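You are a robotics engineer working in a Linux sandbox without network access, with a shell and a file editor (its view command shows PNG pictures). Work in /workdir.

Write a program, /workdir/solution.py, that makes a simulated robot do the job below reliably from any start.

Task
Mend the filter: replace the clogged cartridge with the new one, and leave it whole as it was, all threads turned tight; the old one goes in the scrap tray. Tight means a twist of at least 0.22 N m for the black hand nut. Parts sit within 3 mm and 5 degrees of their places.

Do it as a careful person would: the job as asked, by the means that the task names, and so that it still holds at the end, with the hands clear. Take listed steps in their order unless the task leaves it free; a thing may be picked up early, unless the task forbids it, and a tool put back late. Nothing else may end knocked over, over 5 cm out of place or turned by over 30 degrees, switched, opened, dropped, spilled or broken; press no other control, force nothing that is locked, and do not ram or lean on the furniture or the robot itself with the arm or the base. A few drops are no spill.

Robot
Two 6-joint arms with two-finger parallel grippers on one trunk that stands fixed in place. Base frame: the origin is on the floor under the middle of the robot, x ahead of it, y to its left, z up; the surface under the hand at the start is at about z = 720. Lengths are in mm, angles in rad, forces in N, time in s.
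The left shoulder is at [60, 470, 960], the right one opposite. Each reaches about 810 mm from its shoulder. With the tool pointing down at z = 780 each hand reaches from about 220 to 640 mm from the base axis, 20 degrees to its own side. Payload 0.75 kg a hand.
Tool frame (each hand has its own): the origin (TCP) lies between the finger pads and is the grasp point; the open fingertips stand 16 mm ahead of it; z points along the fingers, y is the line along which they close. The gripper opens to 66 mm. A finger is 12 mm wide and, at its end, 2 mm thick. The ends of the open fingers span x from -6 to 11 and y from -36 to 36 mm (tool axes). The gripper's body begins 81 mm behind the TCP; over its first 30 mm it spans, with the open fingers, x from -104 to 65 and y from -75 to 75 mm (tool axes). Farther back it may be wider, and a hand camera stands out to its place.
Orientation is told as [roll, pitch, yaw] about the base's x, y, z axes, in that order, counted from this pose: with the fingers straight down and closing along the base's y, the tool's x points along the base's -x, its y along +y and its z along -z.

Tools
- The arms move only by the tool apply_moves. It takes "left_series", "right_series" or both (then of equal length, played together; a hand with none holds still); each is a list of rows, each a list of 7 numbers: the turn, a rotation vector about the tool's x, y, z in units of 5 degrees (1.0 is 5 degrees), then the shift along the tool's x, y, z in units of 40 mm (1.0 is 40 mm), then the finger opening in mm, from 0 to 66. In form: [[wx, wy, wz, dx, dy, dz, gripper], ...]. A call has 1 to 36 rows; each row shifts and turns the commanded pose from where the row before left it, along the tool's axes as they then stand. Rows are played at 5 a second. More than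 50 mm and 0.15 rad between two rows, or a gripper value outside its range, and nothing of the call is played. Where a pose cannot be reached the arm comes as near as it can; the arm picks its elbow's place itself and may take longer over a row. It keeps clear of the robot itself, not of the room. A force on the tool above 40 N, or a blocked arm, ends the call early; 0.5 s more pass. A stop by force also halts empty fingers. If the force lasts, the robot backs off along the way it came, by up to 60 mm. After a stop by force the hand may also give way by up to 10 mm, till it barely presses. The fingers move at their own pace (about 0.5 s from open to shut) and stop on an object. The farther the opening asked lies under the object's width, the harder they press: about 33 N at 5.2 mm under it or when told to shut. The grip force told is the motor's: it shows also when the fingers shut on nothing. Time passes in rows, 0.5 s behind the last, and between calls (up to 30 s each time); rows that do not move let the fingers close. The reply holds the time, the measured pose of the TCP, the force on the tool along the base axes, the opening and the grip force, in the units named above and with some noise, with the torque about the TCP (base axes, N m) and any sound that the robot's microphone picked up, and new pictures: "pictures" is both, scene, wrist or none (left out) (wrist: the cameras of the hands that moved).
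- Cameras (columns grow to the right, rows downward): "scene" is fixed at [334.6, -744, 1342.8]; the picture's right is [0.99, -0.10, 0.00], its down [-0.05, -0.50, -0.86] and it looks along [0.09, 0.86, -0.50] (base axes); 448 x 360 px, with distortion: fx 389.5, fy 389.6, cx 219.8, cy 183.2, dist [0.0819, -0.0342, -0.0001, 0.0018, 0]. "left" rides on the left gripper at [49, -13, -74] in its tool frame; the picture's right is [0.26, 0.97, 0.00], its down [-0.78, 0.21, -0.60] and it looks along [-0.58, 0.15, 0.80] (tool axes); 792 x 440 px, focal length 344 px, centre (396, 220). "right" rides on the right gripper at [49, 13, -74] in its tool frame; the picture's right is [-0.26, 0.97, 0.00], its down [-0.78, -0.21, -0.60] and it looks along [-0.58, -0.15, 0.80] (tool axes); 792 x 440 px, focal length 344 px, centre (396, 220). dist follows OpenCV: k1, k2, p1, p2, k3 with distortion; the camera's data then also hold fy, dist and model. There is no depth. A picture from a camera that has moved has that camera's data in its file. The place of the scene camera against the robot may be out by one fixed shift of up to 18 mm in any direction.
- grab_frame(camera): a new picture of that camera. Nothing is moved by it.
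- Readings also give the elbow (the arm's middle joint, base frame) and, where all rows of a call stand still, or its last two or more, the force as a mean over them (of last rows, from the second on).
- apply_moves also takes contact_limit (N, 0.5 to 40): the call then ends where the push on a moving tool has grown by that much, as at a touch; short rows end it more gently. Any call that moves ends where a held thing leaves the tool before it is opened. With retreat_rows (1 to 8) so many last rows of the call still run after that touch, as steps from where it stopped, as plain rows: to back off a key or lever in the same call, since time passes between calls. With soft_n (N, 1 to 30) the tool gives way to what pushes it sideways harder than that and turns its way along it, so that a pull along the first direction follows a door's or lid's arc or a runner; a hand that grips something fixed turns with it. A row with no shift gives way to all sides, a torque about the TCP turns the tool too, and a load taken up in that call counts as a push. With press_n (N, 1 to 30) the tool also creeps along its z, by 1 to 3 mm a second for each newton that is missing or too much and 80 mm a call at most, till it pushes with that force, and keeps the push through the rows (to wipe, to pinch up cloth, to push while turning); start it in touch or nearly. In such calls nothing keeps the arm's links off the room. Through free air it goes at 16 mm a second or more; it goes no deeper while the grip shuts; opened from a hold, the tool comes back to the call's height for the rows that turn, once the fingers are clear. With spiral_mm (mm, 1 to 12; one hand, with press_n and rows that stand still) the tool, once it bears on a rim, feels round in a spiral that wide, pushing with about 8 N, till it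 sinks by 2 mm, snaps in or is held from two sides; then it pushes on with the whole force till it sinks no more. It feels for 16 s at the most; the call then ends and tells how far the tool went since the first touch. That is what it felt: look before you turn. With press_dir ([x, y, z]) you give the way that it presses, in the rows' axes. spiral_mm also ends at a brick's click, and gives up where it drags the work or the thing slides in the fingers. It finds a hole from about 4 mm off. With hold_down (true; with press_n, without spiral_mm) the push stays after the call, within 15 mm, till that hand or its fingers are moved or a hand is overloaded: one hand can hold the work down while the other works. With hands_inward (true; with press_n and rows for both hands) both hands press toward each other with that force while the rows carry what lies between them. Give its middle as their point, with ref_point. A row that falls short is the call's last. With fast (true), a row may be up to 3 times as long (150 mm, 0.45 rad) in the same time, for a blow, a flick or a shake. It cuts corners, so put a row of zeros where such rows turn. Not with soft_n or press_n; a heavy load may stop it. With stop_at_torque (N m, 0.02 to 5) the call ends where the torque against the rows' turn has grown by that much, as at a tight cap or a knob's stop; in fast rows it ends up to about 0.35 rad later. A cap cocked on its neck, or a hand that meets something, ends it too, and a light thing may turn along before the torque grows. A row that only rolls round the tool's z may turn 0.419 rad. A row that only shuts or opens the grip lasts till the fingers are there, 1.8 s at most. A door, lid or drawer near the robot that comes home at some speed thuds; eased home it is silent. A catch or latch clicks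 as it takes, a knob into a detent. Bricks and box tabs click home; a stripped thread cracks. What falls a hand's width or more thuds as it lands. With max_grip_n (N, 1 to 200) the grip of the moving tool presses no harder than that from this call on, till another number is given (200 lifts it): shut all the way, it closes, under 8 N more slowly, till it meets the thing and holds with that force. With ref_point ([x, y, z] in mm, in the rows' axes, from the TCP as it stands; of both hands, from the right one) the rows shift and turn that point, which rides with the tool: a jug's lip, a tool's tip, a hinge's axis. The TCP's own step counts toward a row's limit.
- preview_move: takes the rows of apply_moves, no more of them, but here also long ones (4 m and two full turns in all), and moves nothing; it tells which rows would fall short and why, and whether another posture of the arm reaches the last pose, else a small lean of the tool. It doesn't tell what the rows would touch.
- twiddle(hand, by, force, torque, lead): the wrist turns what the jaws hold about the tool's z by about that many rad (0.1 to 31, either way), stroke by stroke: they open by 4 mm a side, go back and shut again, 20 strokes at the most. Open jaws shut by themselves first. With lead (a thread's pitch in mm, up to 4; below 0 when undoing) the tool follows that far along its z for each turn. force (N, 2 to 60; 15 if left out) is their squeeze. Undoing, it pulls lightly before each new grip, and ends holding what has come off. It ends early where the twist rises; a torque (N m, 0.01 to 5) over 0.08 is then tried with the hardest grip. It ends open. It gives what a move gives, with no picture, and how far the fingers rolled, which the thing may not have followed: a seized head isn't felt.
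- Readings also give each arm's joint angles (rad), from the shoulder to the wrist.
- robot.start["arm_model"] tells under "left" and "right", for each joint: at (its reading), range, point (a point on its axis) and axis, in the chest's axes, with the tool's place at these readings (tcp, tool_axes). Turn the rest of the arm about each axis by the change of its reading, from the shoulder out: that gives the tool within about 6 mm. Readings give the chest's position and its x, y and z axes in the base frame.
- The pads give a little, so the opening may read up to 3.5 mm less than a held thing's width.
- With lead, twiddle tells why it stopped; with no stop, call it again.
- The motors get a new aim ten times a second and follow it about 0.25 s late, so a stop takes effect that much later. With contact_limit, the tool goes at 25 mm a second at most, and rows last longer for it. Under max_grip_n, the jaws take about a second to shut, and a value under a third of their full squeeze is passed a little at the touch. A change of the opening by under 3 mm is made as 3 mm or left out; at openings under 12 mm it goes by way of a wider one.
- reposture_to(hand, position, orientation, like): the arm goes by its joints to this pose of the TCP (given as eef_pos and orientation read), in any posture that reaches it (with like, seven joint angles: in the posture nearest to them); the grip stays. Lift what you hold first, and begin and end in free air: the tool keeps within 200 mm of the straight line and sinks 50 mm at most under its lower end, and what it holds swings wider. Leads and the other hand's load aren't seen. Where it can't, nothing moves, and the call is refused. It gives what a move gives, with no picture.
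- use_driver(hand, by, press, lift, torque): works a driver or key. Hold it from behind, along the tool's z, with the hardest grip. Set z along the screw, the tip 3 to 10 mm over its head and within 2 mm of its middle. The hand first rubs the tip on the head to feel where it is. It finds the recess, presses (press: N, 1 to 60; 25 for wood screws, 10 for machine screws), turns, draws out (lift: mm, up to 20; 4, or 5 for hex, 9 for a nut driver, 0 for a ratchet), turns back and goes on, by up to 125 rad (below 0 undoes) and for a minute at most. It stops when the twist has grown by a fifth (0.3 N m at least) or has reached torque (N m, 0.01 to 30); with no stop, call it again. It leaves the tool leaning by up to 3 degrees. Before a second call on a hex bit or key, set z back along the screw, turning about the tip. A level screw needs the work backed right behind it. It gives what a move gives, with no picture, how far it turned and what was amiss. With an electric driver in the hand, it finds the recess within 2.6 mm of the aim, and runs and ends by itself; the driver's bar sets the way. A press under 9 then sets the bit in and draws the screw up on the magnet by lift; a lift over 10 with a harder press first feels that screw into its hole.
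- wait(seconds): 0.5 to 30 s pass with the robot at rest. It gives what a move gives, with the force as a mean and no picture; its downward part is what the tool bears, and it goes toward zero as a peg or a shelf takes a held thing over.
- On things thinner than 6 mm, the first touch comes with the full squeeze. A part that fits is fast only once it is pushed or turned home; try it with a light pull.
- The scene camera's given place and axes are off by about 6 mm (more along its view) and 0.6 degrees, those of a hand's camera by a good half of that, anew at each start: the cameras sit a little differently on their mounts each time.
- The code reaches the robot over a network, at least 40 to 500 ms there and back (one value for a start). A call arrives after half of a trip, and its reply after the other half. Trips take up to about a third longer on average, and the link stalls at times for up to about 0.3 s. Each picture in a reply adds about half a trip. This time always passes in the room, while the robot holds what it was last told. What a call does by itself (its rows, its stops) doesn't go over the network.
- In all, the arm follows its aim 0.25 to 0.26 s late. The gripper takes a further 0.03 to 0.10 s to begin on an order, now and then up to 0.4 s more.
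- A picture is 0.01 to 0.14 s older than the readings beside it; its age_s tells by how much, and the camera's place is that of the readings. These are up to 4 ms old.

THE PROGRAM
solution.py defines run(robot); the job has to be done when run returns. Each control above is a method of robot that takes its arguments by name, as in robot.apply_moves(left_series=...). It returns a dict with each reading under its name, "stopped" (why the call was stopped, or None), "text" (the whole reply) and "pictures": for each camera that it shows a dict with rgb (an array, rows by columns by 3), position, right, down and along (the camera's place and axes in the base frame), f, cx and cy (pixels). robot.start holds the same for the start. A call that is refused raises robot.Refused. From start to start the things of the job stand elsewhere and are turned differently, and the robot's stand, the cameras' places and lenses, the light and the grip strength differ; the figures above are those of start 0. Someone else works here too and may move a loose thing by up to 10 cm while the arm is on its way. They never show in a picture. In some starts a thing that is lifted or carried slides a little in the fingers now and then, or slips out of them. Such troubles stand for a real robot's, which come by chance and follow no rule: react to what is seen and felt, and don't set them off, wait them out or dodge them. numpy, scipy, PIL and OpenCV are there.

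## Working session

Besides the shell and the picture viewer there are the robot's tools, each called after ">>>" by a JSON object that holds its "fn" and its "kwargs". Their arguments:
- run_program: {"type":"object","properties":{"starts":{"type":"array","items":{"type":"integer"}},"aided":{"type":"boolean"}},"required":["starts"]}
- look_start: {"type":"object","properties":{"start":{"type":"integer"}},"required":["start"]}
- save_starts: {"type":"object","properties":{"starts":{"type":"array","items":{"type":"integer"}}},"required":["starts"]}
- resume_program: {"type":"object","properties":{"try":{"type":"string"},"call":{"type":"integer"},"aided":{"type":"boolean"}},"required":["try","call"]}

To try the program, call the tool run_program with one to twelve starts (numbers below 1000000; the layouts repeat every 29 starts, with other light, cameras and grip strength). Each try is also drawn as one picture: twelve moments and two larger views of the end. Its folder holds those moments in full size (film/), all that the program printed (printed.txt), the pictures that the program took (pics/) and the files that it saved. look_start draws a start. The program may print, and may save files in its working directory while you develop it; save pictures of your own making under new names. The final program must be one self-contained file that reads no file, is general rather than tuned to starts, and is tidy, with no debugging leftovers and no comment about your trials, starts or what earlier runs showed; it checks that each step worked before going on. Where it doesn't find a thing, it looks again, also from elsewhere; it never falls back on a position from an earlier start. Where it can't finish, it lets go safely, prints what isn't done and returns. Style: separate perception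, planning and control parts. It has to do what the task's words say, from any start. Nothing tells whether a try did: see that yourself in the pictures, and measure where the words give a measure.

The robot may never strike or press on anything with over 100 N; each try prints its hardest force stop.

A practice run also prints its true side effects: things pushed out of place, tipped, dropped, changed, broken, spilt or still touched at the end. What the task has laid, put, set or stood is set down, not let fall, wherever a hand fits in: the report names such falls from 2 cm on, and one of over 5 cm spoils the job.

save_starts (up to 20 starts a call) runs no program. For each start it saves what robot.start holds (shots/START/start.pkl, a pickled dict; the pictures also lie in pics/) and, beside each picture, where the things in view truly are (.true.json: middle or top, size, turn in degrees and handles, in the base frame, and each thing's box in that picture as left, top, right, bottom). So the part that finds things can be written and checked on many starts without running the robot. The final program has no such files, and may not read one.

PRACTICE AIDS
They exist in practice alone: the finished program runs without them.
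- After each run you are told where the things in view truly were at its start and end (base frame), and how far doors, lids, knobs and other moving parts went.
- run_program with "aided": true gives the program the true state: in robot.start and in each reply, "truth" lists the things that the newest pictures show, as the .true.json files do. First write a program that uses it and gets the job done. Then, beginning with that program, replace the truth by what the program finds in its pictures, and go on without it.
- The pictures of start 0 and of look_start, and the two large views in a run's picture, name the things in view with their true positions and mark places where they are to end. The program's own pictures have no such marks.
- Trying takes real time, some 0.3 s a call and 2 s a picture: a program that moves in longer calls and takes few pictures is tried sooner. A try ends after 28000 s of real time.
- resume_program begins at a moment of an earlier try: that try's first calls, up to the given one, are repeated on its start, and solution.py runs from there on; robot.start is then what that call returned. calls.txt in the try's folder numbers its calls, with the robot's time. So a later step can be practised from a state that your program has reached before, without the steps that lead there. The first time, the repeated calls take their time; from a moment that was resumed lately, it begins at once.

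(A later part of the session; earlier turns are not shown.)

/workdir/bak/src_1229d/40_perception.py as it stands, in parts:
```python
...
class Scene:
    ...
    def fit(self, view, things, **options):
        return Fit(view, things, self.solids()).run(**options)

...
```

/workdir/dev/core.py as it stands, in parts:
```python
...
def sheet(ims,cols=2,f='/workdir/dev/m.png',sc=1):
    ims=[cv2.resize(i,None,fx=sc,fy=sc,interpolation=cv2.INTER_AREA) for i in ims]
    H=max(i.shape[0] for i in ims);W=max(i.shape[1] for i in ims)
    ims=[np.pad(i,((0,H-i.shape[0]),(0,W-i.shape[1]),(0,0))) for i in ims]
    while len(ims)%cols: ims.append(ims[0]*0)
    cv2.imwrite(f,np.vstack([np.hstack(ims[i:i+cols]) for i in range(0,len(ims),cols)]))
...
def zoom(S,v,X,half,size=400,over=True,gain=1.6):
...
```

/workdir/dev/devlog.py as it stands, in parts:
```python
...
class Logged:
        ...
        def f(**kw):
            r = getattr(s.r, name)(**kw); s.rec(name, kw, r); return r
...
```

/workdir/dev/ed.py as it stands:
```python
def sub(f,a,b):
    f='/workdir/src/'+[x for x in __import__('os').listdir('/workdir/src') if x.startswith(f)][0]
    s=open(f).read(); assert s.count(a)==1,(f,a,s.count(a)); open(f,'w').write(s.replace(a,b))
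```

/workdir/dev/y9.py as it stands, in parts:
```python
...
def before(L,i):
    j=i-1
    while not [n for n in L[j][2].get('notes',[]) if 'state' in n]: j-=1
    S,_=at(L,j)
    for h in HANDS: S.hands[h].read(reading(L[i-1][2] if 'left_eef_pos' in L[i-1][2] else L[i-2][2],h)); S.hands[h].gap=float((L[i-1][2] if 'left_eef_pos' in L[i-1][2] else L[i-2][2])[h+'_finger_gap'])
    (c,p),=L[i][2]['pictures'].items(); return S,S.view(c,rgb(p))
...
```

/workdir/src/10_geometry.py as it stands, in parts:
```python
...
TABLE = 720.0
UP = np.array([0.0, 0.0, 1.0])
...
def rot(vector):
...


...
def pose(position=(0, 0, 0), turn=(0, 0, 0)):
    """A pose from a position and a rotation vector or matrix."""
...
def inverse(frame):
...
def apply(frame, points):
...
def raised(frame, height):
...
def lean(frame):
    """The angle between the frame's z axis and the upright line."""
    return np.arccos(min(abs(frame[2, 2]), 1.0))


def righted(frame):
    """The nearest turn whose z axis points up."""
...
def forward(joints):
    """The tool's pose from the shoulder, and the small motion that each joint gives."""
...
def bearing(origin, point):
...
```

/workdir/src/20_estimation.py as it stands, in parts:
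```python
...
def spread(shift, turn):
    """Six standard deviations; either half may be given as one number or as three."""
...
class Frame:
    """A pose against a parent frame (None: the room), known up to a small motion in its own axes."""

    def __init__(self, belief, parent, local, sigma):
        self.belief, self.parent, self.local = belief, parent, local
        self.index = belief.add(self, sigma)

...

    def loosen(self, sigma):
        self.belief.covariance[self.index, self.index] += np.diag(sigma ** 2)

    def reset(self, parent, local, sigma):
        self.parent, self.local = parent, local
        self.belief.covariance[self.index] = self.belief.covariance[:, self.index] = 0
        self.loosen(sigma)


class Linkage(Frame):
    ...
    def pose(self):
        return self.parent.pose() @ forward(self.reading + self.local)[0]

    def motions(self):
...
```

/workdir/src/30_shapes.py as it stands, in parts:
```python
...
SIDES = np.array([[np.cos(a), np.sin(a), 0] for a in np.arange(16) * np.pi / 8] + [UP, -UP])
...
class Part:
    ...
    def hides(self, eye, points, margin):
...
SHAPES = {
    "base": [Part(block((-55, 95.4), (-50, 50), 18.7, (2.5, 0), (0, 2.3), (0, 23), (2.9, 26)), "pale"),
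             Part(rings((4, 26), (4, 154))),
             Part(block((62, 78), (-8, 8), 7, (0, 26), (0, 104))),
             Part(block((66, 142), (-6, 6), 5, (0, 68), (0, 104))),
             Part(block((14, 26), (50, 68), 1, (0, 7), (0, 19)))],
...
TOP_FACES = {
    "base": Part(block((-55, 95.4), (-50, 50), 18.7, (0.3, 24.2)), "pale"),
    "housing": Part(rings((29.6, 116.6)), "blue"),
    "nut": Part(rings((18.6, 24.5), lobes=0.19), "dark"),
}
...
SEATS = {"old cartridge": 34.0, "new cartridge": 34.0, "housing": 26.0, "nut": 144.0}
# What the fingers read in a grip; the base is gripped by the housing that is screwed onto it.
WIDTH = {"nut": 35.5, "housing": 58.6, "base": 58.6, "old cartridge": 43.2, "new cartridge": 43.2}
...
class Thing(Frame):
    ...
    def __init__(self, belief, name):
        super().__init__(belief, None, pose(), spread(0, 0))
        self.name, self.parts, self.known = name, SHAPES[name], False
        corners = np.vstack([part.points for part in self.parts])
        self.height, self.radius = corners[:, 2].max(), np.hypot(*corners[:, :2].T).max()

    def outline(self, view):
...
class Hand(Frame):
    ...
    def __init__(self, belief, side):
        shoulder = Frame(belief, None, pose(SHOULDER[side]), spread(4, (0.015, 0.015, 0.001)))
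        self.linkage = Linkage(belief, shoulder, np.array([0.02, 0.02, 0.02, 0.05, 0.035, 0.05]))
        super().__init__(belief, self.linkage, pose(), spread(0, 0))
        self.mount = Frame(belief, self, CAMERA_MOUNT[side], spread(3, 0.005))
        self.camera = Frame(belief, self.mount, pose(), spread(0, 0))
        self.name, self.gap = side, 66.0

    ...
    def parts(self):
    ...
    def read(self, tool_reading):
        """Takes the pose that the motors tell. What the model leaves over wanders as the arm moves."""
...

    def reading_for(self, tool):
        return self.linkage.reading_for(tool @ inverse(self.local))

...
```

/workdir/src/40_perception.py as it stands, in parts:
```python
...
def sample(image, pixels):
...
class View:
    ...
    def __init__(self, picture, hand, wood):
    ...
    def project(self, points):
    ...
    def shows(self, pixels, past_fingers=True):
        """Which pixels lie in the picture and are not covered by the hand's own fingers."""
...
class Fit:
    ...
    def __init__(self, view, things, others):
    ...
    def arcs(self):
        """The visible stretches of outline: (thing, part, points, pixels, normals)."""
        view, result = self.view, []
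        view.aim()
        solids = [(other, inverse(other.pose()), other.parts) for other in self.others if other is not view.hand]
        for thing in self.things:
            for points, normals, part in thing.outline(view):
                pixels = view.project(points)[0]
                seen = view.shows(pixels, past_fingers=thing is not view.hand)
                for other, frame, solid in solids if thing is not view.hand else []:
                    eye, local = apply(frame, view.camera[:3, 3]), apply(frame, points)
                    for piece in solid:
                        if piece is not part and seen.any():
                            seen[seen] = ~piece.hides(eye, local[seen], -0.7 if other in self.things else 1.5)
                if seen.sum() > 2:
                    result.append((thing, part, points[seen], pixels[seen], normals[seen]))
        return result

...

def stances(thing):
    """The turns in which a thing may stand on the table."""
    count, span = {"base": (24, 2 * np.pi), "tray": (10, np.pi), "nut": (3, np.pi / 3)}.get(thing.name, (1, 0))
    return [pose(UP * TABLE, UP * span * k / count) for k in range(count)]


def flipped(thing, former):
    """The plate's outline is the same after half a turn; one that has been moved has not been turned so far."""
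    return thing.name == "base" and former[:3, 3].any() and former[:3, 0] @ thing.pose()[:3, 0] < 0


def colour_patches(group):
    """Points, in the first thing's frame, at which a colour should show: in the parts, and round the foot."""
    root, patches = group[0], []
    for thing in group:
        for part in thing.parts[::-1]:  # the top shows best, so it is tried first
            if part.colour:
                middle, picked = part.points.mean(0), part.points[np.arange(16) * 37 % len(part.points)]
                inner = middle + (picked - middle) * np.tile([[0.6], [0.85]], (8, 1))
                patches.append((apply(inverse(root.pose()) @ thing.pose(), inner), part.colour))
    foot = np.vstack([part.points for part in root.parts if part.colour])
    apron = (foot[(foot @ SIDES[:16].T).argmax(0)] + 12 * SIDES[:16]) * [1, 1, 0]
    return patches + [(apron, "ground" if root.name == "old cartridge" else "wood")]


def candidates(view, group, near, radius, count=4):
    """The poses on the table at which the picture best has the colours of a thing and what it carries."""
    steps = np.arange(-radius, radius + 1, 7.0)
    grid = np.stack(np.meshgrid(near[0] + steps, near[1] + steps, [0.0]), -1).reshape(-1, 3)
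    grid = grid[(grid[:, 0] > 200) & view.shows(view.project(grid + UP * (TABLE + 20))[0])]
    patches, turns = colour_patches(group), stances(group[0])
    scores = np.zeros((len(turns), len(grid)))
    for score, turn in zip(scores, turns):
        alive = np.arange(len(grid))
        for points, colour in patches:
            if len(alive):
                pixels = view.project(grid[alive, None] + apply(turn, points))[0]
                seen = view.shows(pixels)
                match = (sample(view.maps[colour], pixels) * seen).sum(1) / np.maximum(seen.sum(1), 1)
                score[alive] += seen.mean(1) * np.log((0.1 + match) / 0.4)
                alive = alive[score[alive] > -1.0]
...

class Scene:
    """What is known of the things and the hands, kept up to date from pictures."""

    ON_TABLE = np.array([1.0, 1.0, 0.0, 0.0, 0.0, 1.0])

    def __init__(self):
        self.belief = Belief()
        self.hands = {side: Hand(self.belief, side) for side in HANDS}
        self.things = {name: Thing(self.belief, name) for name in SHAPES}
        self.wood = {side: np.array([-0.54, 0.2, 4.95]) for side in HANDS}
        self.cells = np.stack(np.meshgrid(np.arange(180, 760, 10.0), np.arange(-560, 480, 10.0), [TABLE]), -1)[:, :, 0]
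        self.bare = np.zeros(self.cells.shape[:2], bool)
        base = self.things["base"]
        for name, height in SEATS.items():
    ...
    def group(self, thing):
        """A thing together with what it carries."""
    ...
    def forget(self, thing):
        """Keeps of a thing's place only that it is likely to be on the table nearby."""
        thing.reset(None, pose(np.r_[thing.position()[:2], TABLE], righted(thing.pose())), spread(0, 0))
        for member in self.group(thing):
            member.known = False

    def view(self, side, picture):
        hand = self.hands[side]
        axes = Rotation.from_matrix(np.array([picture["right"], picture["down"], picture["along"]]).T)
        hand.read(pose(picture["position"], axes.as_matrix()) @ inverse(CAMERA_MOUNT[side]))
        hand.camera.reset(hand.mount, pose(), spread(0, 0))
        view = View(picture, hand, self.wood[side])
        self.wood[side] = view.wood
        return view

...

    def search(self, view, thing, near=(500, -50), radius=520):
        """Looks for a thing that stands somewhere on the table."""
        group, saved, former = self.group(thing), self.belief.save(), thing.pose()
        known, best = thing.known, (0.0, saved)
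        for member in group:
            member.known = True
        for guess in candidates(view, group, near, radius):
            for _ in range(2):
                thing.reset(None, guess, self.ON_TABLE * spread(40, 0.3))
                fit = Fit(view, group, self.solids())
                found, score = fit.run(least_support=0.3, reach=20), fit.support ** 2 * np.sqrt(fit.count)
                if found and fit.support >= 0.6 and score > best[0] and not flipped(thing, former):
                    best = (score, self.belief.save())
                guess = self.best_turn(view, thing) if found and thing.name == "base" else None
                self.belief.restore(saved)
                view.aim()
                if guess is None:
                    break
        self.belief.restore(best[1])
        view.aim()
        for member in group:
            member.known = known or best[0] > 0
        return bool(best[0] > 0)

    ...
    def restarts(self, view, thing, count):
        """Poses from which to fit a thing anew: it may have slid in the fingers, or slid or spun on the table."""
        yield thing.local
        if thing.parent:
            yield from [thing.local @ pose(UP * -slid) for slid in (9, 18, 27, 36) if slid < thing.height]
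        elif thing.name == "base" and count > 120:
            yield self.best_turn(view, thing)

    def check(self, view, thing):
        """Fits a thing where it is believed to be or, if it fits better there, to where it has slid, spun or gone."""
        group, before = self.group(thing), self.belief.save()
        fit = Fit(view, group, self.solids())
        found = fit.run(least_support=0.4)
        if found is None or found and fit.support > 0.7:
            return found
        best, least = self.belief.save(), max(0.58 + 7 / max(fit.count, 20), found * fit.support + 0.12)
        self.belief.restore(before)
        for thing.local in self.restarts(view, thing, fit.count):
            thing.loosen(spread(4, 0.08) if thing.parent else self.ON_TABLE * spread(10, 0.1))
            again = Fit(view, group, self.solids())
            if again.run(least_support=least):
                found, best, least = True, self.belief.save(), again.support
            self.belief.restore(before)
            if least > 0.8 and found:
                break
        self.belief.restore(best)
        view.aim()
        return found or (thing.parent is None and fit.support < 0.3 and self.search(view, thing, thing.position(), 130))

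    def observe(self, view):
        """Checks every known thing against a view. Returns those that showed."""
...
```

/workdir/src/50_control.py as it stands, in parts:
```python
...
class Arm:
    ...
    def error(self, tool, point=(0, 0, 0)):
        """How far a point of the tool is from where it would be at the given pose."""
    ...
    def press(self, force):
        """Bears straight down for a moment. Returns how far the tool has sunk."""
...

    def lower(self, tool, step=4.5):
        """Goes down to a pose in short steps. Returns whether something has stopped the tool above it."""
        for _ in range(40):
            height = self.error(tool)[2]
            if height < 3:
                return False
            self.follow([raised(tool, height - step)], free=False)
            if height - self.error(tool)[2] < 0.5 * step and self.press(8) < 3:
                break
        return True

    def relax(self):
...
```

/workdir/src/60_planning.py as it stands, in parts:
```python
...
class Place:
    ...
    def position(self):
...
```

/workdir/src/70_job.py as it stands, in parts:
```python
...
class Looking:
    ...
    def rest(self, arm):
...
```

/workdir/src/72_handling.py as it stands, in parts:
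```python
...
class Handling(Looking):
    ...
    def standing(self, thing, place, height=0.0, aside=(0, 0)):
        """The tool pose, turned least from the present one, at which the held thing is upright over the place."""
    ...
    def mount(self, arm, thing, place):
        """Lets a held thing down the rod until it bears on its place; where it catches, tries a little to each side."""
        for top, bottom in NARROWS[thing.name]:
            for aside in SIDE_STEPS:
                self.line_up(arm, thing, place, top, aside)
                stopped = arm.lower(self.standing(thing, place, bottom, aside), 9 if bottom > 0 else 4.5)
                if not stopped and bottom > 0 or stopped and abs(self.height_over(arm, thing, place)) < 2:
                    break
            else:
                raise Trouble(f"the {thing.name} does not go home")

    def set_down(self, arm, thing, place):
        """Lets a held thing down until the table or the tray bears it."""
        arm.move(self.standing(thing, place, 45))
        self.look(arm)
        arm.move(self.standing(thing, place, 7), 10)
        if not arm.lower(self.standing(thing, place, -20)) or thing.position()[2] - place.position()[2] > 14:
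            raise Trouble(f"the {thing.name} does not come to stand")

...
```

```bash
cd /workdir && export OMP_NUM_THREADS=1 && grep -E "height_over|lower|> mount" runs/035_start1039/trace.txt | grep -v "> height" | cut -c1-110 | tail -22; grep -E -A3 "> height_over left housing|> height_over right housing" runs/035_start1039/trace.txt | grep -o "\[hou.*" | head -12; python3 dev/tr.py 035_start1039 292 330 | cut -c1-100
```

```text
#226 lower  9.00 -> False [347.6  29.  935.7] Fz -3.7 Tz -0.07 gap 43.0 q5 -0.297 
#240 lower  4.50 -> True [348.4  29.6 836.3] Fz -2.6 Tz -0.08 gap 43.0 q5 -0.331 
    < height_over 0.8307709772409453
#262 t490 > mount left housing 
#273 lower  9.00 -> False [348.1  28.9 937.2] Fz -0.1 Tz 0.01 gap 57.7 q5 0.003 
#285 lower  4.50 -> True [347.7  29.  846.3] Fz -2.0 Tz -0.02 gap 57.7 q5 0.005 
    < height_over 3.522684113171408
#294 lower  4.50 -> True [347.   30.3 857.7] Fz -4.3 Tz 0.01 gap 57.7 q5 0.004 
    < height_over 15.028485373081594
#302 lower  4.50 -> True [350.6  28.5 860.4] Fz -2.8 Tz -0.02 gap 57.7 q5 0.006 
    < height_over 17.35013327432864
#310 lower  4.50 -> True [345.9  30.2 859. ] Fz -5.0 Tz 0.01 gap 57.7 q5 -0.002 
    < height_over 16.15919103926592
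#320 lower  4.50 -> True [347.6  29.6 861.9] Fz -3.7 Tz 0.04 gap 57.7 q5 -0.007 
    < height_over 19.205606494659946
#333 lower  4.50 -> True [348.9  26.8 858.3] Fz 0.8 Tz -0.03 gap 57.7 q5 -0.012 
    < height_over 15.691235237008868
#348 lower  4.50 -> True [348.4  29.4 843.2] Fz 0.4 Tz -0.02 gap 57.7 q5 0.000 
    < height_over 0.5460855898155614
#371 t652 > mount left nut 
#383 lower  4.50 -> True [347.9  30.6 896.3] Fz -3.6 Tz 0.04 gap 35.4 q5 -2.614 
    < height_over 1.1006741706978573
[hous [ 0.5 -1.3 29.4] lean 0.3]
[hous [ 0.4 -1.2 29.5] lean 0.3]
[hous [-0.8  0.9 41. ] lean 0.2]
[hous [-0.7  0.9 41. ] lean 0.2]
[hous [ 2.9 -1.2 43.3] lean 0.4]
[hous [ 2.9 -1.1 43.4] lean 0.4]
[hous [-2.1  1.4 42.1] lean 0.1]
[hous [-2.   1.3 42.2] lean 0.1]
[hous [-0.1  0.4 45.2] lean 0.5]
[hous [ 0.1  0.4 45.2] lean 0.5]
[hous [ 1.5 -2.8 41.6] lean 0.4]
[hous [ 1.4 -2.7 41.7] lean 0.4]
292 l n4 roll 0.00 g0 pos [348.6 11.1 867 ] F [-4 5 -3.] Tz 0.04 q5 -0.01 gap 57.7 
293 l n4 roll -0.00 g0 pos [349.1 10.3 865.3] F [-1 2 -3.] Tz 0.01 q5 -0.01 gap 57.7 
294 l n6 roll -0.00 g0 pos [348 12 863.1] F [-1 1 -4.] Tz 0.01 q5 -0.01 gap 57.7 
295 look l est [347.8 28.6] y-48 nh 576.0
296 look r est [347.8 28.6] y-48 nh 576.0
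297 l n4 roll 0.00 g0 pos [351.1 11.1 871.4] F [-1 4 -4.] Tz 0.00 q5 -0.01 gap 57.7 
298 look l est [347.8 28.6] y-48 nh 576.0
299 look r est [347.9 28.6] y-48 nh 576.0
300 l n4 roll -0.00 g0 pos [351.3 10.4 868.9] F [-4 6 -2.] Tz 0.04 q5 -0.01 gap 57.7 
301 l n4 roll -0.00 g0 pos [351.9 9.1 868.8] F [1 -2 0.] Tz 0.02 q5 -0.01 gap 57.7 
302 l n6 roll 0.00 g0 pos [351.4 10.2 865.8] F [7 -10 -3.] Tz -0.02 q5 -0.01 gap 57.7 
303 look l est [347.9 28.6] y-48 nh 576.0
304 look r est [347.9 28.5] y-48 nh 576.0
305 l n4 roll -0.00 g0 pos [347.2 10.4 871.8] F [4 -5 -3.] Tz -0.01 q5 0.00 gap 57.7 
306 look l est [347.9 28.5] y-48 nh 576.0
307 look r est [347.9 28.5] y-48 nh 576.0
308 l n4 roll -0.00 g0 pos [346.3 11.7 868.1] F [-4 6 -4.] Tz 0.02 q5 0.00 gap 57.7 
309 l n4 roll -0.00 g0 pos [347.2 10.7 867 ] F [0 -1 -1.] Tz 0.00 q5 0.00 gap 57.7 
310 l n6 roll 0.00 g0 pos [346.6 12 864.3] F [-0 2 -5.] Tz 0.01 q5 0.00 gap 57.7 
311 look l est [347.8 28.4] y-48 nh 576.0
312 look r est [347.8 28.3] y-48 nh 576.0
313 l n4 roll -0.00 g0 pos [347.1 12.7 870.7] F [-2 4 -4.] Tz 0.03 q5 0.00 gap 57.7 
314 look l est [347.9 28.4] y-48 nh 576.0
315 look r est [347.9 28.4] y-48 nh 576.0
316 l n4 roll -0.00 g0 pos [348.2 11.5 871.6] F [3 -6 -3.] Tz 0.03 q5 0.01 gap 57.7 
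317 l n4 roll -0.00 g0 pos [348.6 10.8 871.3] F [-1 2 -2.] Tz -0.01 q5 0.01 gap 57.7 
318 l n6 roll 0.00 g0 pos [347.6 12.4 868.1] F [3 -5 -3.] Tz 0.03 q5 0.01 gap 57.7 
319 l n4 roll -0.00 g0 pos [348.5 11.2 867.3] F [-4 5 -1.] Tz -0.01 q5 0.01 gap 57.7 
320 l n6 roll 0.00 g0 pos [348.3 11.5 867.4] F [-3 4 -4.] Tz 0.04 q5 0.01 gap 57.7 
321 look l est [347.8 28.3] y-48 nh 576.0
322 look r est [347.7 28.4] y-48 nh 576.0
323 l n4 roll -0.00 g0 pos [348.5 7.6 875.6] F [-2 3 -2.] Tz 0.03 q5 0.01 gap 57.7 
324 look l est [347.8 28.4] y-48 nh 576.0
325 look r est [347.8 28.4] y-48 nh 576.0
326 l n4 roll -0.00 g0 pos [348.5 7.7 875.6] F [0 -2 -1.] Tz -0.01 q5 0.01 gap 57.7 
327 l n4 roll 0.00 g0 pos [348.6 7.3 874.2] F [1 -1 -1.] Tz 0.00 q5 0.01 gap 57.7 
328 l n4 roll -0.00 g0 pos [348.3 7.8 874.2] F [-0 1 -3.] Tz 0.03 q5 0.01 gap 57.7 
329 l n4 roll -0.00 g0 pos [347.7 8.7 870.8] F [-4 5 -2.] Tz 0.03 q5 0.01 gap 57.7 
```

```bash
cd /workdir && export OMP_NUM_THREADS=1 && python3 - <<'E'
exec(open('/workdir/dev/ed.py').read())
sub('50','''    def lower(self, tool, step=4.5):
        """Goes down to a pose in short steps. Returns whether something has stopped the tool above it."""
''','''    def lower(self, tool, due, step=4.5):
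        """Goes down to a pose in short steps. Returns whether something has stopped the tool above it.

        The stop is due at some height over the pose. An earlier one may be mere friction, so it is pushed harder.
        """
''')
sub('50','''and self.press(8) < 3:
                break
''','''and self.press(8) < 3:
                if self.error(tool)[2] < due + 2 or self.press(16) < 2.5:
                    break
''')
sub('72','''aside), 9 if bottom > 0 else 4.5)''','''aside), -bottom, 9 if bottom > 0 else 4.5)''')
sub('72','''self.standing(thing, place, -20)) or''','''self.standing(thing, place, -20), 20) or''')
E
cp -r src bak/src_1229h; cat dev/core.py dev/devfit.py dev/devlog.py dev/snap.py dev/exp.py dev/ed.py | cut -c1-260
```

```text
import glob,pickle,sys,json,time
for _f in sorted(glob.glob('/workdir/src/*.py')): exec(compile(open(_f).read(),_f,'exec'))
np.set_printoptions(precision=1, suppress=True, linewidth=200)
def load(run):
    L=pickle.load(open(glob.glob(f'/workdir/runs/{run}*/log.pkl')[0],'rb'))
    return L
def rgb(p): return dict(p,rgb=cv2.imdecode(p['png'],1)[...,::-1].copy()) if 'png' in p else p
def reading(d,h): return pose(d[h+'_eef_pos'],Rotation.from_euler('xyz',d[h+'_orientation']).as_matrix()@FINGERS_DOWN)
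def draw(S,view,things=None,s=1,gain=1.2,label=''):
    im=cv2.resize(np.clip(view.image[...,::-1]*gain,0,255).astype(np.uint8),None,fx=s,fy=s,interpolation=cv2.INTER_CUBIC)
    m=cv2.resize(view.clear.astype(np.uint8),None,fx=s,fy=s)==0; im[m]=im[m]*0.7+np.array([40,0,40])
    things=things or [t for t in S.things.values() if t.known]+[view.hand]
    for t,c,P,px,n in Fit(view,things,S.solids()).arcs():
        d,ok=view.edges(px,n,c.colour,2); ok=ok*(np.abs(d)<1.2)
        for p,o in zip(px,ok): cv2.circle(im,tuple(np.int32(((p+.5)*s-.5)*16)),14,(0,255,0) if o>.9 else (255,200,0) if o else (0,0,255),-1,16,4)
    im=im[::-1,::-1].copy(); cv2.putText(im,label,(3,14),0,.5,(0,255,255),1); return im
def sheet(ims,cols=2,f='/workdir/dev/m.png',sc=1):
    ims=[cv2.resize(i,None,fx=sc,fy=sc,interpolation=cv2.INTER_AREA) for i in ims]
    H=max(i.shape[0] for i in ims);W=max(i.shape[1] for i in ims)
    ims=[np.pad(i,((0,H-i.shape[0]),(0,W-i.shape[1]),(0,0))) for i in ims]
    while len(ims)%cols: ims.append(ims[0]*0)
    cv2.imwrite(f,np.vstack([np.hstack(ims[i:i+cols]) for i in range(0,len(ims),cols)]))
def yaw(T): return np.degrees(np.arctan2(T[1,0],T[0,0]))
def at(L,i):
    """Scene and view at log entry i (a look)."""
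    d=L[i][2]; st=[n['state'] for n in L[i][2].get('notes',[]) if 'state' in n]
    j=i
    while not st: j-=1; st=[n['state'] for n in L[j][2].get('notes',[]) if 'state' in n]
    st=st[-1]; S=Scene(); F=S.belief.frames; S.belief.covariance=st['cov'].astype(float)
    for f,(p,l) in zip(F,st['frames']): f.parent=None if p is None else F[p]; f.local=l
    for t,k in zip(S.things.values(),st['known']): t.known=k
    for h,r,g in zip(S.hands.values(),st['readings'],st['gaps']): h.linkage.reading=r; h.gap=g
    (c,p),=d['pictures'].items()
    if j!=i: return S,S.view(c,rgb(p))
    return S,View(rgb(p),S.hands[c],S.wood[c])
def zoom(S,v,X,half,size=400,over=True,gain=1.6):
    c,z=v.project(np.array(X,float)); w=int(half*v.focal/z); s=size/2/w
    M=np.array([[s,0,size/2-c[0]*s],[0,s,size/2-c[1]*s]]); im=cv2.warpAffine(np.clip(v.image[...,::-1]*gain,0,255).astype(np.uint8),M,(size,size),flags=cv2.INTER_CUBIC)
    if over:
        for t,col,P,px,n in Fit(v,[t for t in S.things.values() if t.known],S.solids()).arcs():
            d,ok=v.edges(px,n,col.colour,2); ok=ok*(np.abs(d)<1.2)
            for p,o in zip(px,ok): cv2.circle(im,tuple(np.int32((M@np.r_[p,1])*16)),18,(0,255,0) if o>.9 else (255,200,0) if o else (0,0,255),-1,16,4)
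    return im[::-1,::-1].copy()
np.set_printoptions(precision=1, suppress=True, linewidth=200)
_run0=Fit.run; FITS=[]
def _run(s,*a,**k):
    r=_run0(s,*a,**k)
    if r is not None and not (r and isinstance(s.things[0],Hand)): FITS.append('%s%s %d %.2f %.1f'%(s.things[0].name[:4].strip(),'' if r else ' NO',s.count,s.support,s.surprise))
    return r
Fit.run=_run
def snapshot(J):
    S=J.scene
    return dict(cov=S.belief.covariance.copy(),frames=[(S.belief.frames.index(f.parent) if f.parent else None,f.local) for f in S.belief.frames],known=[t.known for t in S.things.values()],
        readings=[h.linkage.reading for h in S.hands.values()],gaps=[h.gap for h in S.hands.values()],bare=S.bare.copy(),wood=dict(S.wood),
        arms=[{k:np.copy(v) if isinstance(v,np.ndarray) else v for k,v in vars(a).items() if k not in('rig','hand')} for a in J.arms.values()])
def restore(J,st):
    S=J.scene; F=S.belief.frames; S.belief.covariance=st['cov'].astype(float)
    for f,(p,l) in zip(F,st['frames']): f.parent=None if p is None else F[p]; f.local=l
    for t,k in zip(S.things.values(),st['known']): t.known=k
    for h,r,g in zip(S.hands.values(),st['readings'],st['gaps']): h.linkage.reading=r; h.gap=g
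    S.bare=st['bare']; S.wood=st['wood']
    for a,v in zip(J.arms.values(),st['arms']): vars(a).update(v)
_look0=Looking.look
def _look(s,arm,*a,**k):
    FITS.clear(); r=_look0(s,arm,*a,**k); rb=s.rig.robot
    print('#%d'%(len(rb.log)-1),arm.side[0],' | '.join(FITS[:9]),*['  [%s %s lean %.1f]'%(t.name[:4],t.position()-s.base.position(),np.degrees(lean(t.pose()))) for t in s.scene.things.values() if isinstance(t.parent,Hand)])
    if VERBOSE: truth(s.rig,VERBOSE)
    rb.note(state=snapshot(s))
    return r
Looking.look=_look
VERBOSE=[]
def traced(cls,*names):
    for n in names:
        def wrap(f,n=n):
            def g(s,*a,**k):
                rig=s.rig; tag=' '.join(str(getattr(x,'name',getattr(x,'side',''))) if not isinstance(x,(int,float)) else '%.2f'%x for x in a)
                if cls is not Arm: print('#%d t%.0f > %s %s'%(len(rig.robot.log)-1,rig.reply['clock'],n,tag))
                r=f(s,*a,**k)
                if cls is Arm: state(s,'%s %s -> %s'%(n,tag,str(r)[:60]))
                elif isinstance(r,(bool,float,np.bool_)): print('    < %s %s'%(n,r))
                return r
            return g
        if hasattr(cls,n): setattr(cls,n,wrap(getattr(cls,n)))
def show(S,names):
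    for n in names:
        t=S.things[n]; print('   ',n,t.position(),'yaw %.1f'%np.degrees(np.arctan2(t.pose()[1,0],t.pose()[0,0])))
def truth(rig,names):
    d=rig.robot.log[-1][2]; ts=d.get('truth',[]); b=[t for t in ts if 'base' in t['name']]; o=np.zeros(3)
    if b: y=np.radians(b[0]['yaw']); o=np.array(b[0]['centre'])-rot(UP*y)@[43.3,9,77]
    print('      T',*['%s %s y%s t%s |'%(t['name'][:9],np.array(t['centre'])-(o if 'base' not in t['name'] else 0),t['yaw'],t.get('tilt')) for t in ts if 'centre' in t and any(n in t['name'] for n in names)])
def state(arm,tag=''):
    print('#%d'%(len(arm.rig.robot.log)-1),tag,arm.hand.position(),'Fz',arm.value('ft_force')[2],'Tz',arm.value('wrist_torque')[2],'gap',arm.hand.gap,'q5 %.3f'%arm.hand.linkage.reading[5],(arm.rig.reply['stopped'] or '')[:120])


# ---- development wrapper (not part of the final program) ----
import pickle, time, traceback
class Logged:
    def __init__(s, robot):
        s.r = robot; s.start = robot.start; s.Refused = robot.Refused; s.log = []; s.rec('start', {}, robot.start)
    def rec(s, name, kw, r):
        d = {k: v for k, v in r.items() if k != 'pictures'}
        d['pictures'] = {c: {**{k: v for k, v in p.items() if k != 'rgb'}, 'png': cv2.imencode('.png', p['rgb'][..., ::-1])[1]} for c, p in (r.get('pictures') or {}).items()}
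        s.log.append((name, kw, d))
    def note(s, **kw): s.log[-1][2].setdefault('notes', []).append(kw)
    def __getattr__(s, name):
        def f(**kw):
            r = getattr(s.r, name)(**kw); s.rec(name, kw, r); return r
        return f
    def save(s): pickle.dump(s.log, open('log.pkl', 'wb'))
np.set_printoptions(precision=1, suppress=True, linewidth=200)
# usage: snap.py RUN INDEX  -> dev/snapdata.py holding the state at that look
exec(open('/workdir/dev/core.py').read())
import base64,zlib
L=load(sys.argv[1]); i=int(sys.argv[2]); st=[n['state'] for n in L[i][2]['notes'] if 'state' in n][-1]
if 'arms' not in st:
    cmd={}
    for nm,kw,d in L[:i+1]:
        if nm=='reposture_to': cmd[kw['hand']]=pose(kw['position'],Rotation.from_euler('xyz',kw['orientation']).as_matrix()@FINGERS_DOWN)
        if nm=='apply_moves':
            for h in HANDS:
                for r in kw.get(h+'_series',[]): cmd[h]=cmd[h]@pose(np.array(r[3:6])*40,np.array(r[:3])*np.radians(5))
    st['arms']=[dict(command=cmd[h],command_known=True,opening=float(round(g))) for h,g in zip(HANDS,st['gaps'])]
    bare=False
    for j in range(8,30):
        if L[j][2].get('notes'):
            S,v=at(L,j); px=v.project(S.cells)[0]; bare=bare|(v.shows(px)&(sample(v.maps['wood'],px)>.7))
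    st['bare']=bare; st['wood']=S.wood
def plain(x):
    if isinstance(x,np.ndarray): return ('nd',x.tolist(),str(x.dtype))
    if isinstance(x,np.generic): return x.item()
    if isinstance(x,dict): return {k:plain(v) for k,v in x.items()}
    if isinstance(x,(list,tuple)): return [plain(v) for v in x]
    return x
open('/workdir/dev/snapdata.py','w').write('''import base64,zlib
def unplain(x):
    if isinstance(x,tuple): return np.array(x[1],x[2])
    if isinstance(x,dict): return {k:unplain(v) for k,v in x.items()}
    if isinstance(x,list): return [unplain(v) for v in x]
    return x
SNAP=unplain(pickle.loads(zlib.decompress(base64.b64decode(%r))))
'''%base64.b64encode(zlib.compress(pickle.dumps(plain(st),2))))
cv2.imwrite('/workdir/dev/bare.png',cv2.resize(st['bare'].astype(np.uint8)*255,None,fx=5,fy=5,interpolation=0))
def resumed(J):
    a=J.arms['right']; J.regrip(a,-SWING); print("The",J.do_up(a)); J.first_turn=rot(UP*np.radians(-85)); J.look(J.arms['left'])
    J.turn_back(a); a.relax(); J.look(J.arms['left']); J.regrip(a,-SWING); a.bear_down(28)
    for k in range(10):
        a.roll(0.1,0.08); print('The',round(a.twist(),2),[l for l in J.rig.reply['text'].split('\n') if 'sound' in l.lower()])
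        if k%3==2: J.rig.robot.grab_frame(camera='left')
    J.let_go(a,J.nut)
def sub(f,a,b):
    f='/workdir/src/'+[x for x in __import__('os').listdir('/workdir/src') if x.startswith(f)][0]
    s=open(f).read(); assert s.count(a)==1,(f,a,s.count(a)); open(f,'w').write(s.replace(a,b))
```

```bash
cd /workdir && export OMP_NUM_THREADS=1 && python3 - <<'E'
exec(open('/workdir/dev/ed.py').read())
# geometry / estimation
sub('10','np.arccos(min(abs(frame[2, 2]), 1.0))','np.arccos(np.clip(frame[2, 2], -1, 1))')
sub('20','''    def loosen(self, sigma):
        self.belief.covariance[self.index, self.index] += np.diag(sigma ** 2)
''','''    def loosen(self, sigma, axes=np.eye(3)):
        """Adds uncertainty, along the frame's own axes or along others that are given in them."""
        both = block_diag(axes, axes)
        self.belief.covariance[self.index, self.index] += both @ np.diag(sigma ** 2) @ both.T
''')
sub('20','''    def reset(self, parent, local, sigma):''','''    def reset(self, parent, local, sigma=np.zeros(6)):''')
sub('20','''    def __init__(self, belief, parent, local, sigma):''','''    def __init__(self, belief, parent, local, sigma=np.zeros(6)):''')
sub('20','''    def reading_for(self, tool):
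''','''    def pose_at(self, reading):
        return self.parent.pose() @ forward(reading + self.local)[0]

    def reading_for(self, tool):
''')
sub('20','''        return self.parent.pose() @ forward(self.reading + self.local)[0]
''','''        return self.pose_at(self.reading)
''')
# shapes
sub('30','''# What the fingers read''','''# The angles from upright at which a part that has fallen over can come to rest.
TOPPLED = {"nut": (1.0, 1.57, np.pi), "housing": (1.57,), "old cartridge": (1.57,), "new cartridge": (1.57,)}
# What the fingers read''')
sub('30','''        super().__init__(belief, None, pose(), spread(0, 0))
        self.name, self.parts, self.known = name, SHAPES[name], False
        corners = np.vstack([part.points for part in self.parts])
        self.height, self.radius = corners[:, 2].max(), np.hypot(*corners[:, :2].T).max()
''','''        super().__init__(belief, None, pose())
        self.name, self.parts, self.known = name, SHAPES[name], False
        self.disturbed = False  # it has been lost, and may have fallen over
        self.corners = np.vstack([part.points for part in self.parts])
        self.height, self.radius = self.corners[:, 2].max(), np.hypot(*self.corners[:, :2].T).max()

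    def middle(self):
        return apply(self.pose(), UP * self.height / 2)

    def toppled(self):
        return self.parent is None and lean(self.local) > 0.4

    def resting(self, turn):
        """The pose in which the thing, so turned, rests on the level z = 0 with its middle over the origin."""
        return pose(np.r_[-turn[:2, 2] * self.height / 2, max(0.0, -(self.corners @ turn[2]).min())], turn)

    def loosen_on_table(self, shift, turn):
        """Allows for sliding and spinning on the table; a toppled thing may also have rolled and rocked."""
        self.loosen(spread((shift, shift, 0), (0, 0, turn)), self.local[:3, :3].T)
        if self.toppled():
            self.loosen(spread(0.7, (0.04, 0.04, 0.4)))
''')
sub('30','super().__init__(belief, self.linkage, pose(), spread(0, 0))','super().__init__(belief, self.linkage, pose())')
sub('30','Frame(belief, self.mount, pose(), spread(0, 0))','Frame(belief, self.mount, pose())')
sub('30','''    def reading_for(self, tool):
''','''    def pose_at(self, reading):
        return self.linkage.pose_at(reading) @ self.local

    def reading_for(self, tool):
''')
# perception
s=open('src/40_perception.py').read()
a=s.index('def stances(thing):'); b=s.index('class Scene:')
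s=s[:a]+'''def stances(thing):
    """The poses in which a thing may rest on the table, over the origin."""
    count, span = {"base": (24, 2 * np.pi), "tray": (10, np.pi), "nut": (3, np.pi / 3)}.get(thing.name, (1, 0))
    turns = [rot(UP * span * k / count) for k in range(count)]
    for angle in TOPPLED.get(thing.name, ()) if thing.disturbed else ():
        turns += [rot(UP * k * np.pi / 8) @ rot([0, angle, 0]) for k in range(3 if angle == np.pi else 16)]
    return [raised(thing.resting(turn), TABLE) for turn in turns]


def flipped(thing, former):
    """The plate's outline is the same after half a turn; one that has been moved has not been turned so far."""
    return thing.name == "base" and former[:3, 3].any() and former[:3, 0] @ thing.pose()[:3, 0] < 0


def colour_patches(group, stance):
    """Points at which a colour should show if the first thing has a pose: in the parts, and round the foot."""
    root, patches = group[0], []
    for thing in group:
        for part in thing.parts[::-1]:  # the top shows best, so it is tried first
            if part.colour:
                middle, picked = part.points.mean(0), part.points[np.arange(16) * 37 % len(part.points)]
                inner = middle + (picked - middle) * np.tile([[0.6], [0.85]], (8, 1))
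                patches.append((apply(stance @ inverse(root.pose()) @ thing.pose(), inner), part.colour))
    foot = apply(stance, np.vstack([part.points for part in root.parts if part.colour]))
    apron = (foot[(foot @ SIDES[:16].T).argmax(0)] + 12 * SIDES[:16]) * [1, 1, 0] + UP * TABLE
    return patches + [(apron, "ground" if root.disturbed and root.name in SEATS else "wood")]


def candidates(view, group, near, radius, count=4):
    """The poses on the table at which the picture best has the colours of a thing and what it carries."""
    steps = np.arange(-radius, radius + 1, 7.0)
    grid = np.stack(np.meshgrid(near[0] + steps, near[1] + steps, [0.0]), -1).reshape(-1, 3)
    grid = grid[(grid[:, 0] > 200) & view.shows(view.project(grid + UP * (TABLE + 20))[0])]
    turns = stances(group[0])
    scores = np.zeros((len(turns), len(grid)))
    for score, turn in zip(scores, turns):
        alive = np.arange(len(grid))
        for points, colour in colour_patches(group, turn):
            if len(alive):
                pixels = view.project(grid[alive, None] + points)[0]
                seen = view.shows(pixels)
                match = (sample(view.maps[colour], pixels) * seen).sum(1) / np.maximum(seen.sum(1), 1)
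                score[alive] += seen.mean(1) * np.log((0.1 + match) / 0.4)
                alive = alive[score[alive] > -1.0]
    result = []
    for _ in range(count if scores.size else 0):
        around = np.linalg.norm(grid - grid[scores.max(0).argmax()], axis=1) < 25
        nearby = scores[:, around]
        # Colours hardly tell how a small thing lies, so for one that may have toppled every stance gets its try.
        for k in np.argsort(-nearby.max(1))[:None if group[0].disturbed and len(group) == 1 else 1]:
            if nearby[k].max() > 0.6:
                result.append(pose(grid[around][nearby[k].argmax()]) @ turns[k])
        scores[:, around] = 0
    return result


'''+s[b:]
open('src/40_perception.py','w').write(s)
sub('40','''    ON_TABLE = np.array([1.0, 1.0, 0.0, 0.0, 0.0, 1.0])

''','')
sub('40','''        thing.reset(None, pose(np.r_[thing.position()[:2], TABLE], righted(thing.pose())), spread(0, 0))
''','''        thing.reset(None, pose(np.r_[thing.middle()[:2], TABLE], righted(thing.pose())))
        thing.disturbed = thing.name in TOPPLED
''')
sub('40','''    for angle in TOPPLED.get(thing.name, ()) if thing.disturbed else ():''','''    for angle in TOPPLED[thing.name] if thing.disturbed else ():''')
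sub('40','"ground" if root.disturbed and root.name in SEATS else','"ground" if root.disturbed else')
sub('40','[:None if group[0].disturbed and len(group) == 1 else 1]','[:None if group[0].disturbed else 1]')
sub('40','hand.camera.reset(hand.mount, pose(), spread(0, 0))','hand.camera.reset(hand.mount, pose())')
sub('40','''    def search(self, view, thing, near=(500, -50), radius=520):''','''    def search(self, view, thing, near=(500, -50), radius=520, least_support=0.6):''')
sub('40','''                thing.reset(None, guess, self.ON_TABLE * spread(40, 0.3))
''','''                thing.reset(None, guess)
                thing.loosen_on_table(40, 0.3)
''')
sub('40','found and fit.support >= 0.6 and','found and fit.support >= least_support and')
sub('40','''            thing.loosen(spread(4, 0.08) if thing.parent else self.ON_TABLE * spread(10, 0.1))
''','''            if thing.parent:
                thing.loosen(spread(4, 0.08))
            else:
                thing.loosen_on_table(10, 0.1)
''')
sub('40','''        return found or (thing.parent is None and fit.support < 0.3 and self.search(view, thing, thing.position(), 130))
''','''        if thing.parent is None and thing.disturbed:
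            return self.search(view, thing, thing.middle(), 130, least) or found
        return found or (thing.parent is None and fit.support < 0.3 and self.search(view, thing, thing.middle(), 130))
''')
E
sed -i 's/print(.found.,S.search(v,t),t.position(),t.pose()\[:3,2\])/print("found",S.search(v,t),t.middle(),"lean %.0f head %.0f"%(np.degrees(lean(t.pose())),np.degrees(bearing((0,0),t.pose()[:3,2]))))/; s/print(i,. | ..join(FITS)/print(i,len(FITS)," | ".join(sorted(FITS[3:],key=lambda f:-float(f.split()[-2]))[:8])/' dev/y9.py
python3 dev/y9.py 034_start10 seek=nut 320 323 325 332 2>&1 | cut -c1-250
```

```text
found True [404.1 305.5 735.4] lean 58 head -177
320 91 nut 32 0.91 0.3 | nut 31 0.90 0.4 | nut 35 0.86 0.4 | nut 34 0.85 0.4 | tray 116 0.84 0.4 | nut 31 0.81 0.3 | nut 35 0.80 0.5 | nut 32 0.78 0.5 9.2s
found False [398.3 305.4 733. ] lean 0 head 0
323 41 nut 83 0.47 0.2 | nut 85 0.46 0.4 | nut 78 0.43 0.7 | nut 80 0.42 0.9 | nut 87 0.41 0.8 | nut 88 0.38 0.7 | nut 88 0.34 1.0 | nut 89 0.34 0.8 3.5s
found True [399.9 301.8 735.7] lean 58 head 108
325 48 tray 56 0.80 0.2 | nut 128 0.62 0.6 | nut 124 0.56 1.0 | tray NO 56 0.39 0.6 | nut 109 0.32 0.2 | nut 108 0.31 0.8 | nut NO 112 0.29 0.8 | nut NO 140 0.28 0.9 5.7s
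found True [401.2 301.5 735.6] lean 57 head 115
332 89 nut 35 0.91 0.4 | nut 30 0.90 0.3 | nut 33 0.88 0.2 | nut 31 0.87 0.2 | nut 29 0.86 0.2 | nut 32 0.78 0.5 | nut 30 0.77 0.3 | nut 31 0.77 0.3 9.7s
```

```bash
cd /workdir && export OMP_NUM_THREADS=1 && cat > dev/w1.py <<'E'
exec(open('/workdir/dev/y9.py').read().split('for i in [int')[0])
for i in [int(a) for a in sys.argv[2:] if a.isdigit()]:
    S,v=before(L,i); t=[t for k,t in S.things.items() if k.startswith(seek[0])][0]
    S.forget(t); S.observe(v); FITS.clear(); t0=time.time()
    print(i,"found",S.search(v,t),t.middle(),"lean %.0f head %.0f"%(np.degrees(lean(t.pose())),np.degrees(bearing((0,0),t.pose()[:3,2]))),len(FITS)," | ".join(f[4:] for f in sorted(FITS,key=lambda f:-float(f.split()[-2]))[:6]),'%.1fs'%(time.time()-t0))
    ims+= [zoom(S,v,t.middle(),t.height*.6+20,300,o,2.2) for o in (False,True)]
sheet(ims,cols=4)
E
python3 dev/w1.py 034_start10 seek=nut 320 323 325 332 2>&1 | cut -c1-250
```

```text
320 found True [398.4 305.  733. ] lean 0 head 0 87 31 0.94 0.4 | 32 0.91 0.3 | 34 0.88 0.3 | 35 0.86 0.4 | 32 0.84 0.3 | 35 0.80 0.5 8.3s
323 found False [398.1 304.9 733. ] lean 0 head 0 38 84 0.49 0.3 | 84 0.47 0.4 | 81 0.45 0.7 | 78 0.43 0.7 | 88 0.42 0.9 | 85 0.37 0.7 4.1s
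325 found True [399.9 301.8 735.7] lean 58 head 108 42 128 0.62 0.6 | 124 0.56 1.0 | 109 0.32 0.2 | 108 0.31 0.8 | NO 112 0.29 0.8 | NO 140 0.28 0.9 3.4s
332 found True [401.4 301.5 735.6] lean 57 head 115 88 35 0.91 0.3 | 30 0.90 0.3 | 33 0.88 0.3 | 31 0.84 0.2 | 31 0.81 0.3 | 29 0.79 0.2 7.8s
```

View /workdir/dev/m.png

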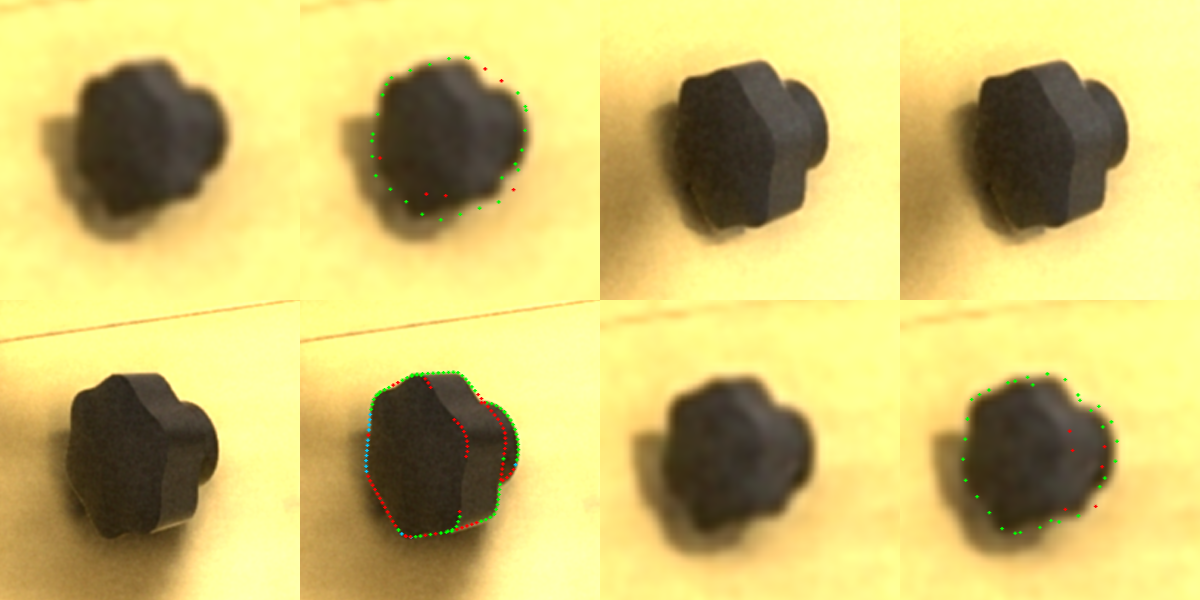

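```bash
cd /workdir && export OMP_NUM_THREADS=1 && python3 - <<'E'
exec(open('/workdir/dev/ed.py').read())
sub('40','''        turns += [rot(UP * k * np.pi / 8) @ rot([0, angle, 0]) for k in range(3 if angle == np.pi else 16)]
''','''        spins = np.arange(3 if angle == np.pi else 24) * np.pi / 9
        turns += [rot(UP * 0.75 * spin) @ rot([0, angle, 0]) @ rot(UP * (spin if angle < np.pi else 0)) for spin in spins]
''')
sub('40','''                            seen[seen] = ~piece.hides(eye, local[seen], -0.7 if other in self.things else 1.5)
''','''                            # No edge shows against a piece of the same colour behind it, either.
                            depth = 2 if other is thing and piece.colour == part.colour and not rim else 1
                            ends = eye + depth * (local[seen] - eye)
                            seen[seen] = ~piece.hides(eye, ends, -0.7 if other in self.things else 1.5)
''')
sub('40','''                pixels = view.project(points)[0]
                seen = view.shows(pixels, past''','''                pixels, rim = view.project(points)[0], part in TOP_FACES.values()
                seen = view.shows(pixels, past''')
E
python3 dev/w1.py 034_start10 seek=nut 320 323 325 332 335 337 2>&1 | cut -c1-250; cp dev/m.png dev/m1.png;  python3 dev/w1.py 033_start8 seek=nut 125 128 2>&1 | cut -c1-250;  cp dev/m.png dev/m2.png; python3 dev/w1.py 033_start10 seek=nut 127 130 2>&1 | cut -c1-250; cp dev/m.png dev/m3.png; python3 dev/w1.py 033_start10 seek=new 225 227 2>&1 | cut -c1-250; python3 -c "
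import cv2,numpy as np
cv2.imwrite('dev/m.png',cv2.resize(np.vstack([cv2.imread('dev/m%s.png'%k) for k in ('1','2','3','')]),None,fx=.75,fy=.75,interpolation=cv2.INTER_AREA))"
```

```text
320 found True [400.  302.3 735.4] lean 57 head 107 82 31 0.95 0.6 | 31 0.94 0.4 | 33 0.91 0.2 | 34 0.90 0.3 | 31 0.86 0.4 | 33 0.85 0.4 10.2s
323 found True [400.1 302.2 735.9] lean 59 head 108 54 80 0.78 1.3 | 81 0.77 1.1 | 81 0.75 0.7 | 84 0.49 0.3 | 78 0.49 1.1 | 84 0.47 0.4 4.6s
325 found True [400.2 301.9 735.4] lean 58 head 107 61 110 0.70 0.9 | 111 0.68 1.4 | 106 0.41 1.0 | 109 0.32 0.2 | 113 0.32 1.1 | 106 0.32 0.7 5.8s
332 found True [406.4 303.7 733. ] lean 180 head 44 79 32 0.91 0.2 | 32 0.91 0.2 | 31 0.90 0.4 | 25 0.88 0.4 | 28 0.86 0.5 | 32 0.84 0.1 10.0s
335 found True [400.2 302.3 735.6] lean 58 head 107 54 79 0.81 1.1 | 82 0.81 0.8 | 77 0.81 1.3 | 82 0.57 1.2 | 80 0.56 0.9 | 87 0.51 0.4 7.3s
Traceback (most recent call last):
  File "/workdir/dev/w1.py", line 3, in <module>
    S,v=before(L,i); t=[t for k,t in S.things.items() if k.startswith(seek[0])][0]
        ~~~~~~^^^^^
  File "<string>", line 9, in before
ValueError: not enough values to unpack (expected 1, got 0)
125 found True [ 401.  -300.6  733. ] lean 180 head -44 162 36 1.00 0.4 | 36 1.00 0.2 | 33 0.88 0.3 | 30 0.87 0.4 | 31 0.84 0.4 | 33 0.82 0.2 14.3s
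128 found True [ 401.  -300.6  732.9] lean 179 head -21 216 50 0.96 0.4 | 51 0.94 0.6 | 56 0.75 0.2 | 46 0.70 0.3 | 48 0.67 0.7 | 48 0.67 0.5 22.1s
127 found True [347.3 335.3 733. ] lean 180 head 71 92 33 1.00 0.1 | 34 1.00 0.2 | 34 1.00 1.0 | 34 1.00 0.6 | 35 0.97 0.7 | 30 0.92 0.8 9.4s
130 found True [347.7 334.6 733. ] lean 179 head -51 167 51 0.98 0.4 | 51 0.98 0.7 | 52 0.98 1.0 | NO 9 0.89 0.8 | NO 8 0.88 0.7 | NO 11 0.87 0.6 13.3s
225 found True [ 389.8 -226.4  741.9] lean 90 head -162 55 85 0.85 0.7 | 85 0.85 1.2 | 85 0.85 1.7 | 85 0.84 1.1 | 85 0.84 1.7 | 85 0.83 0.3 3.9s
227 found True [ 389.1 -226.7  742.2] lean 89 head -161 44 126 0.95 0.4 | 126 0.95 0.4 | 127 0.95 0.8 | 127 0.95 1.3 | 127 0.95 1.2 | 126 0.94 0.8 3.2s
```

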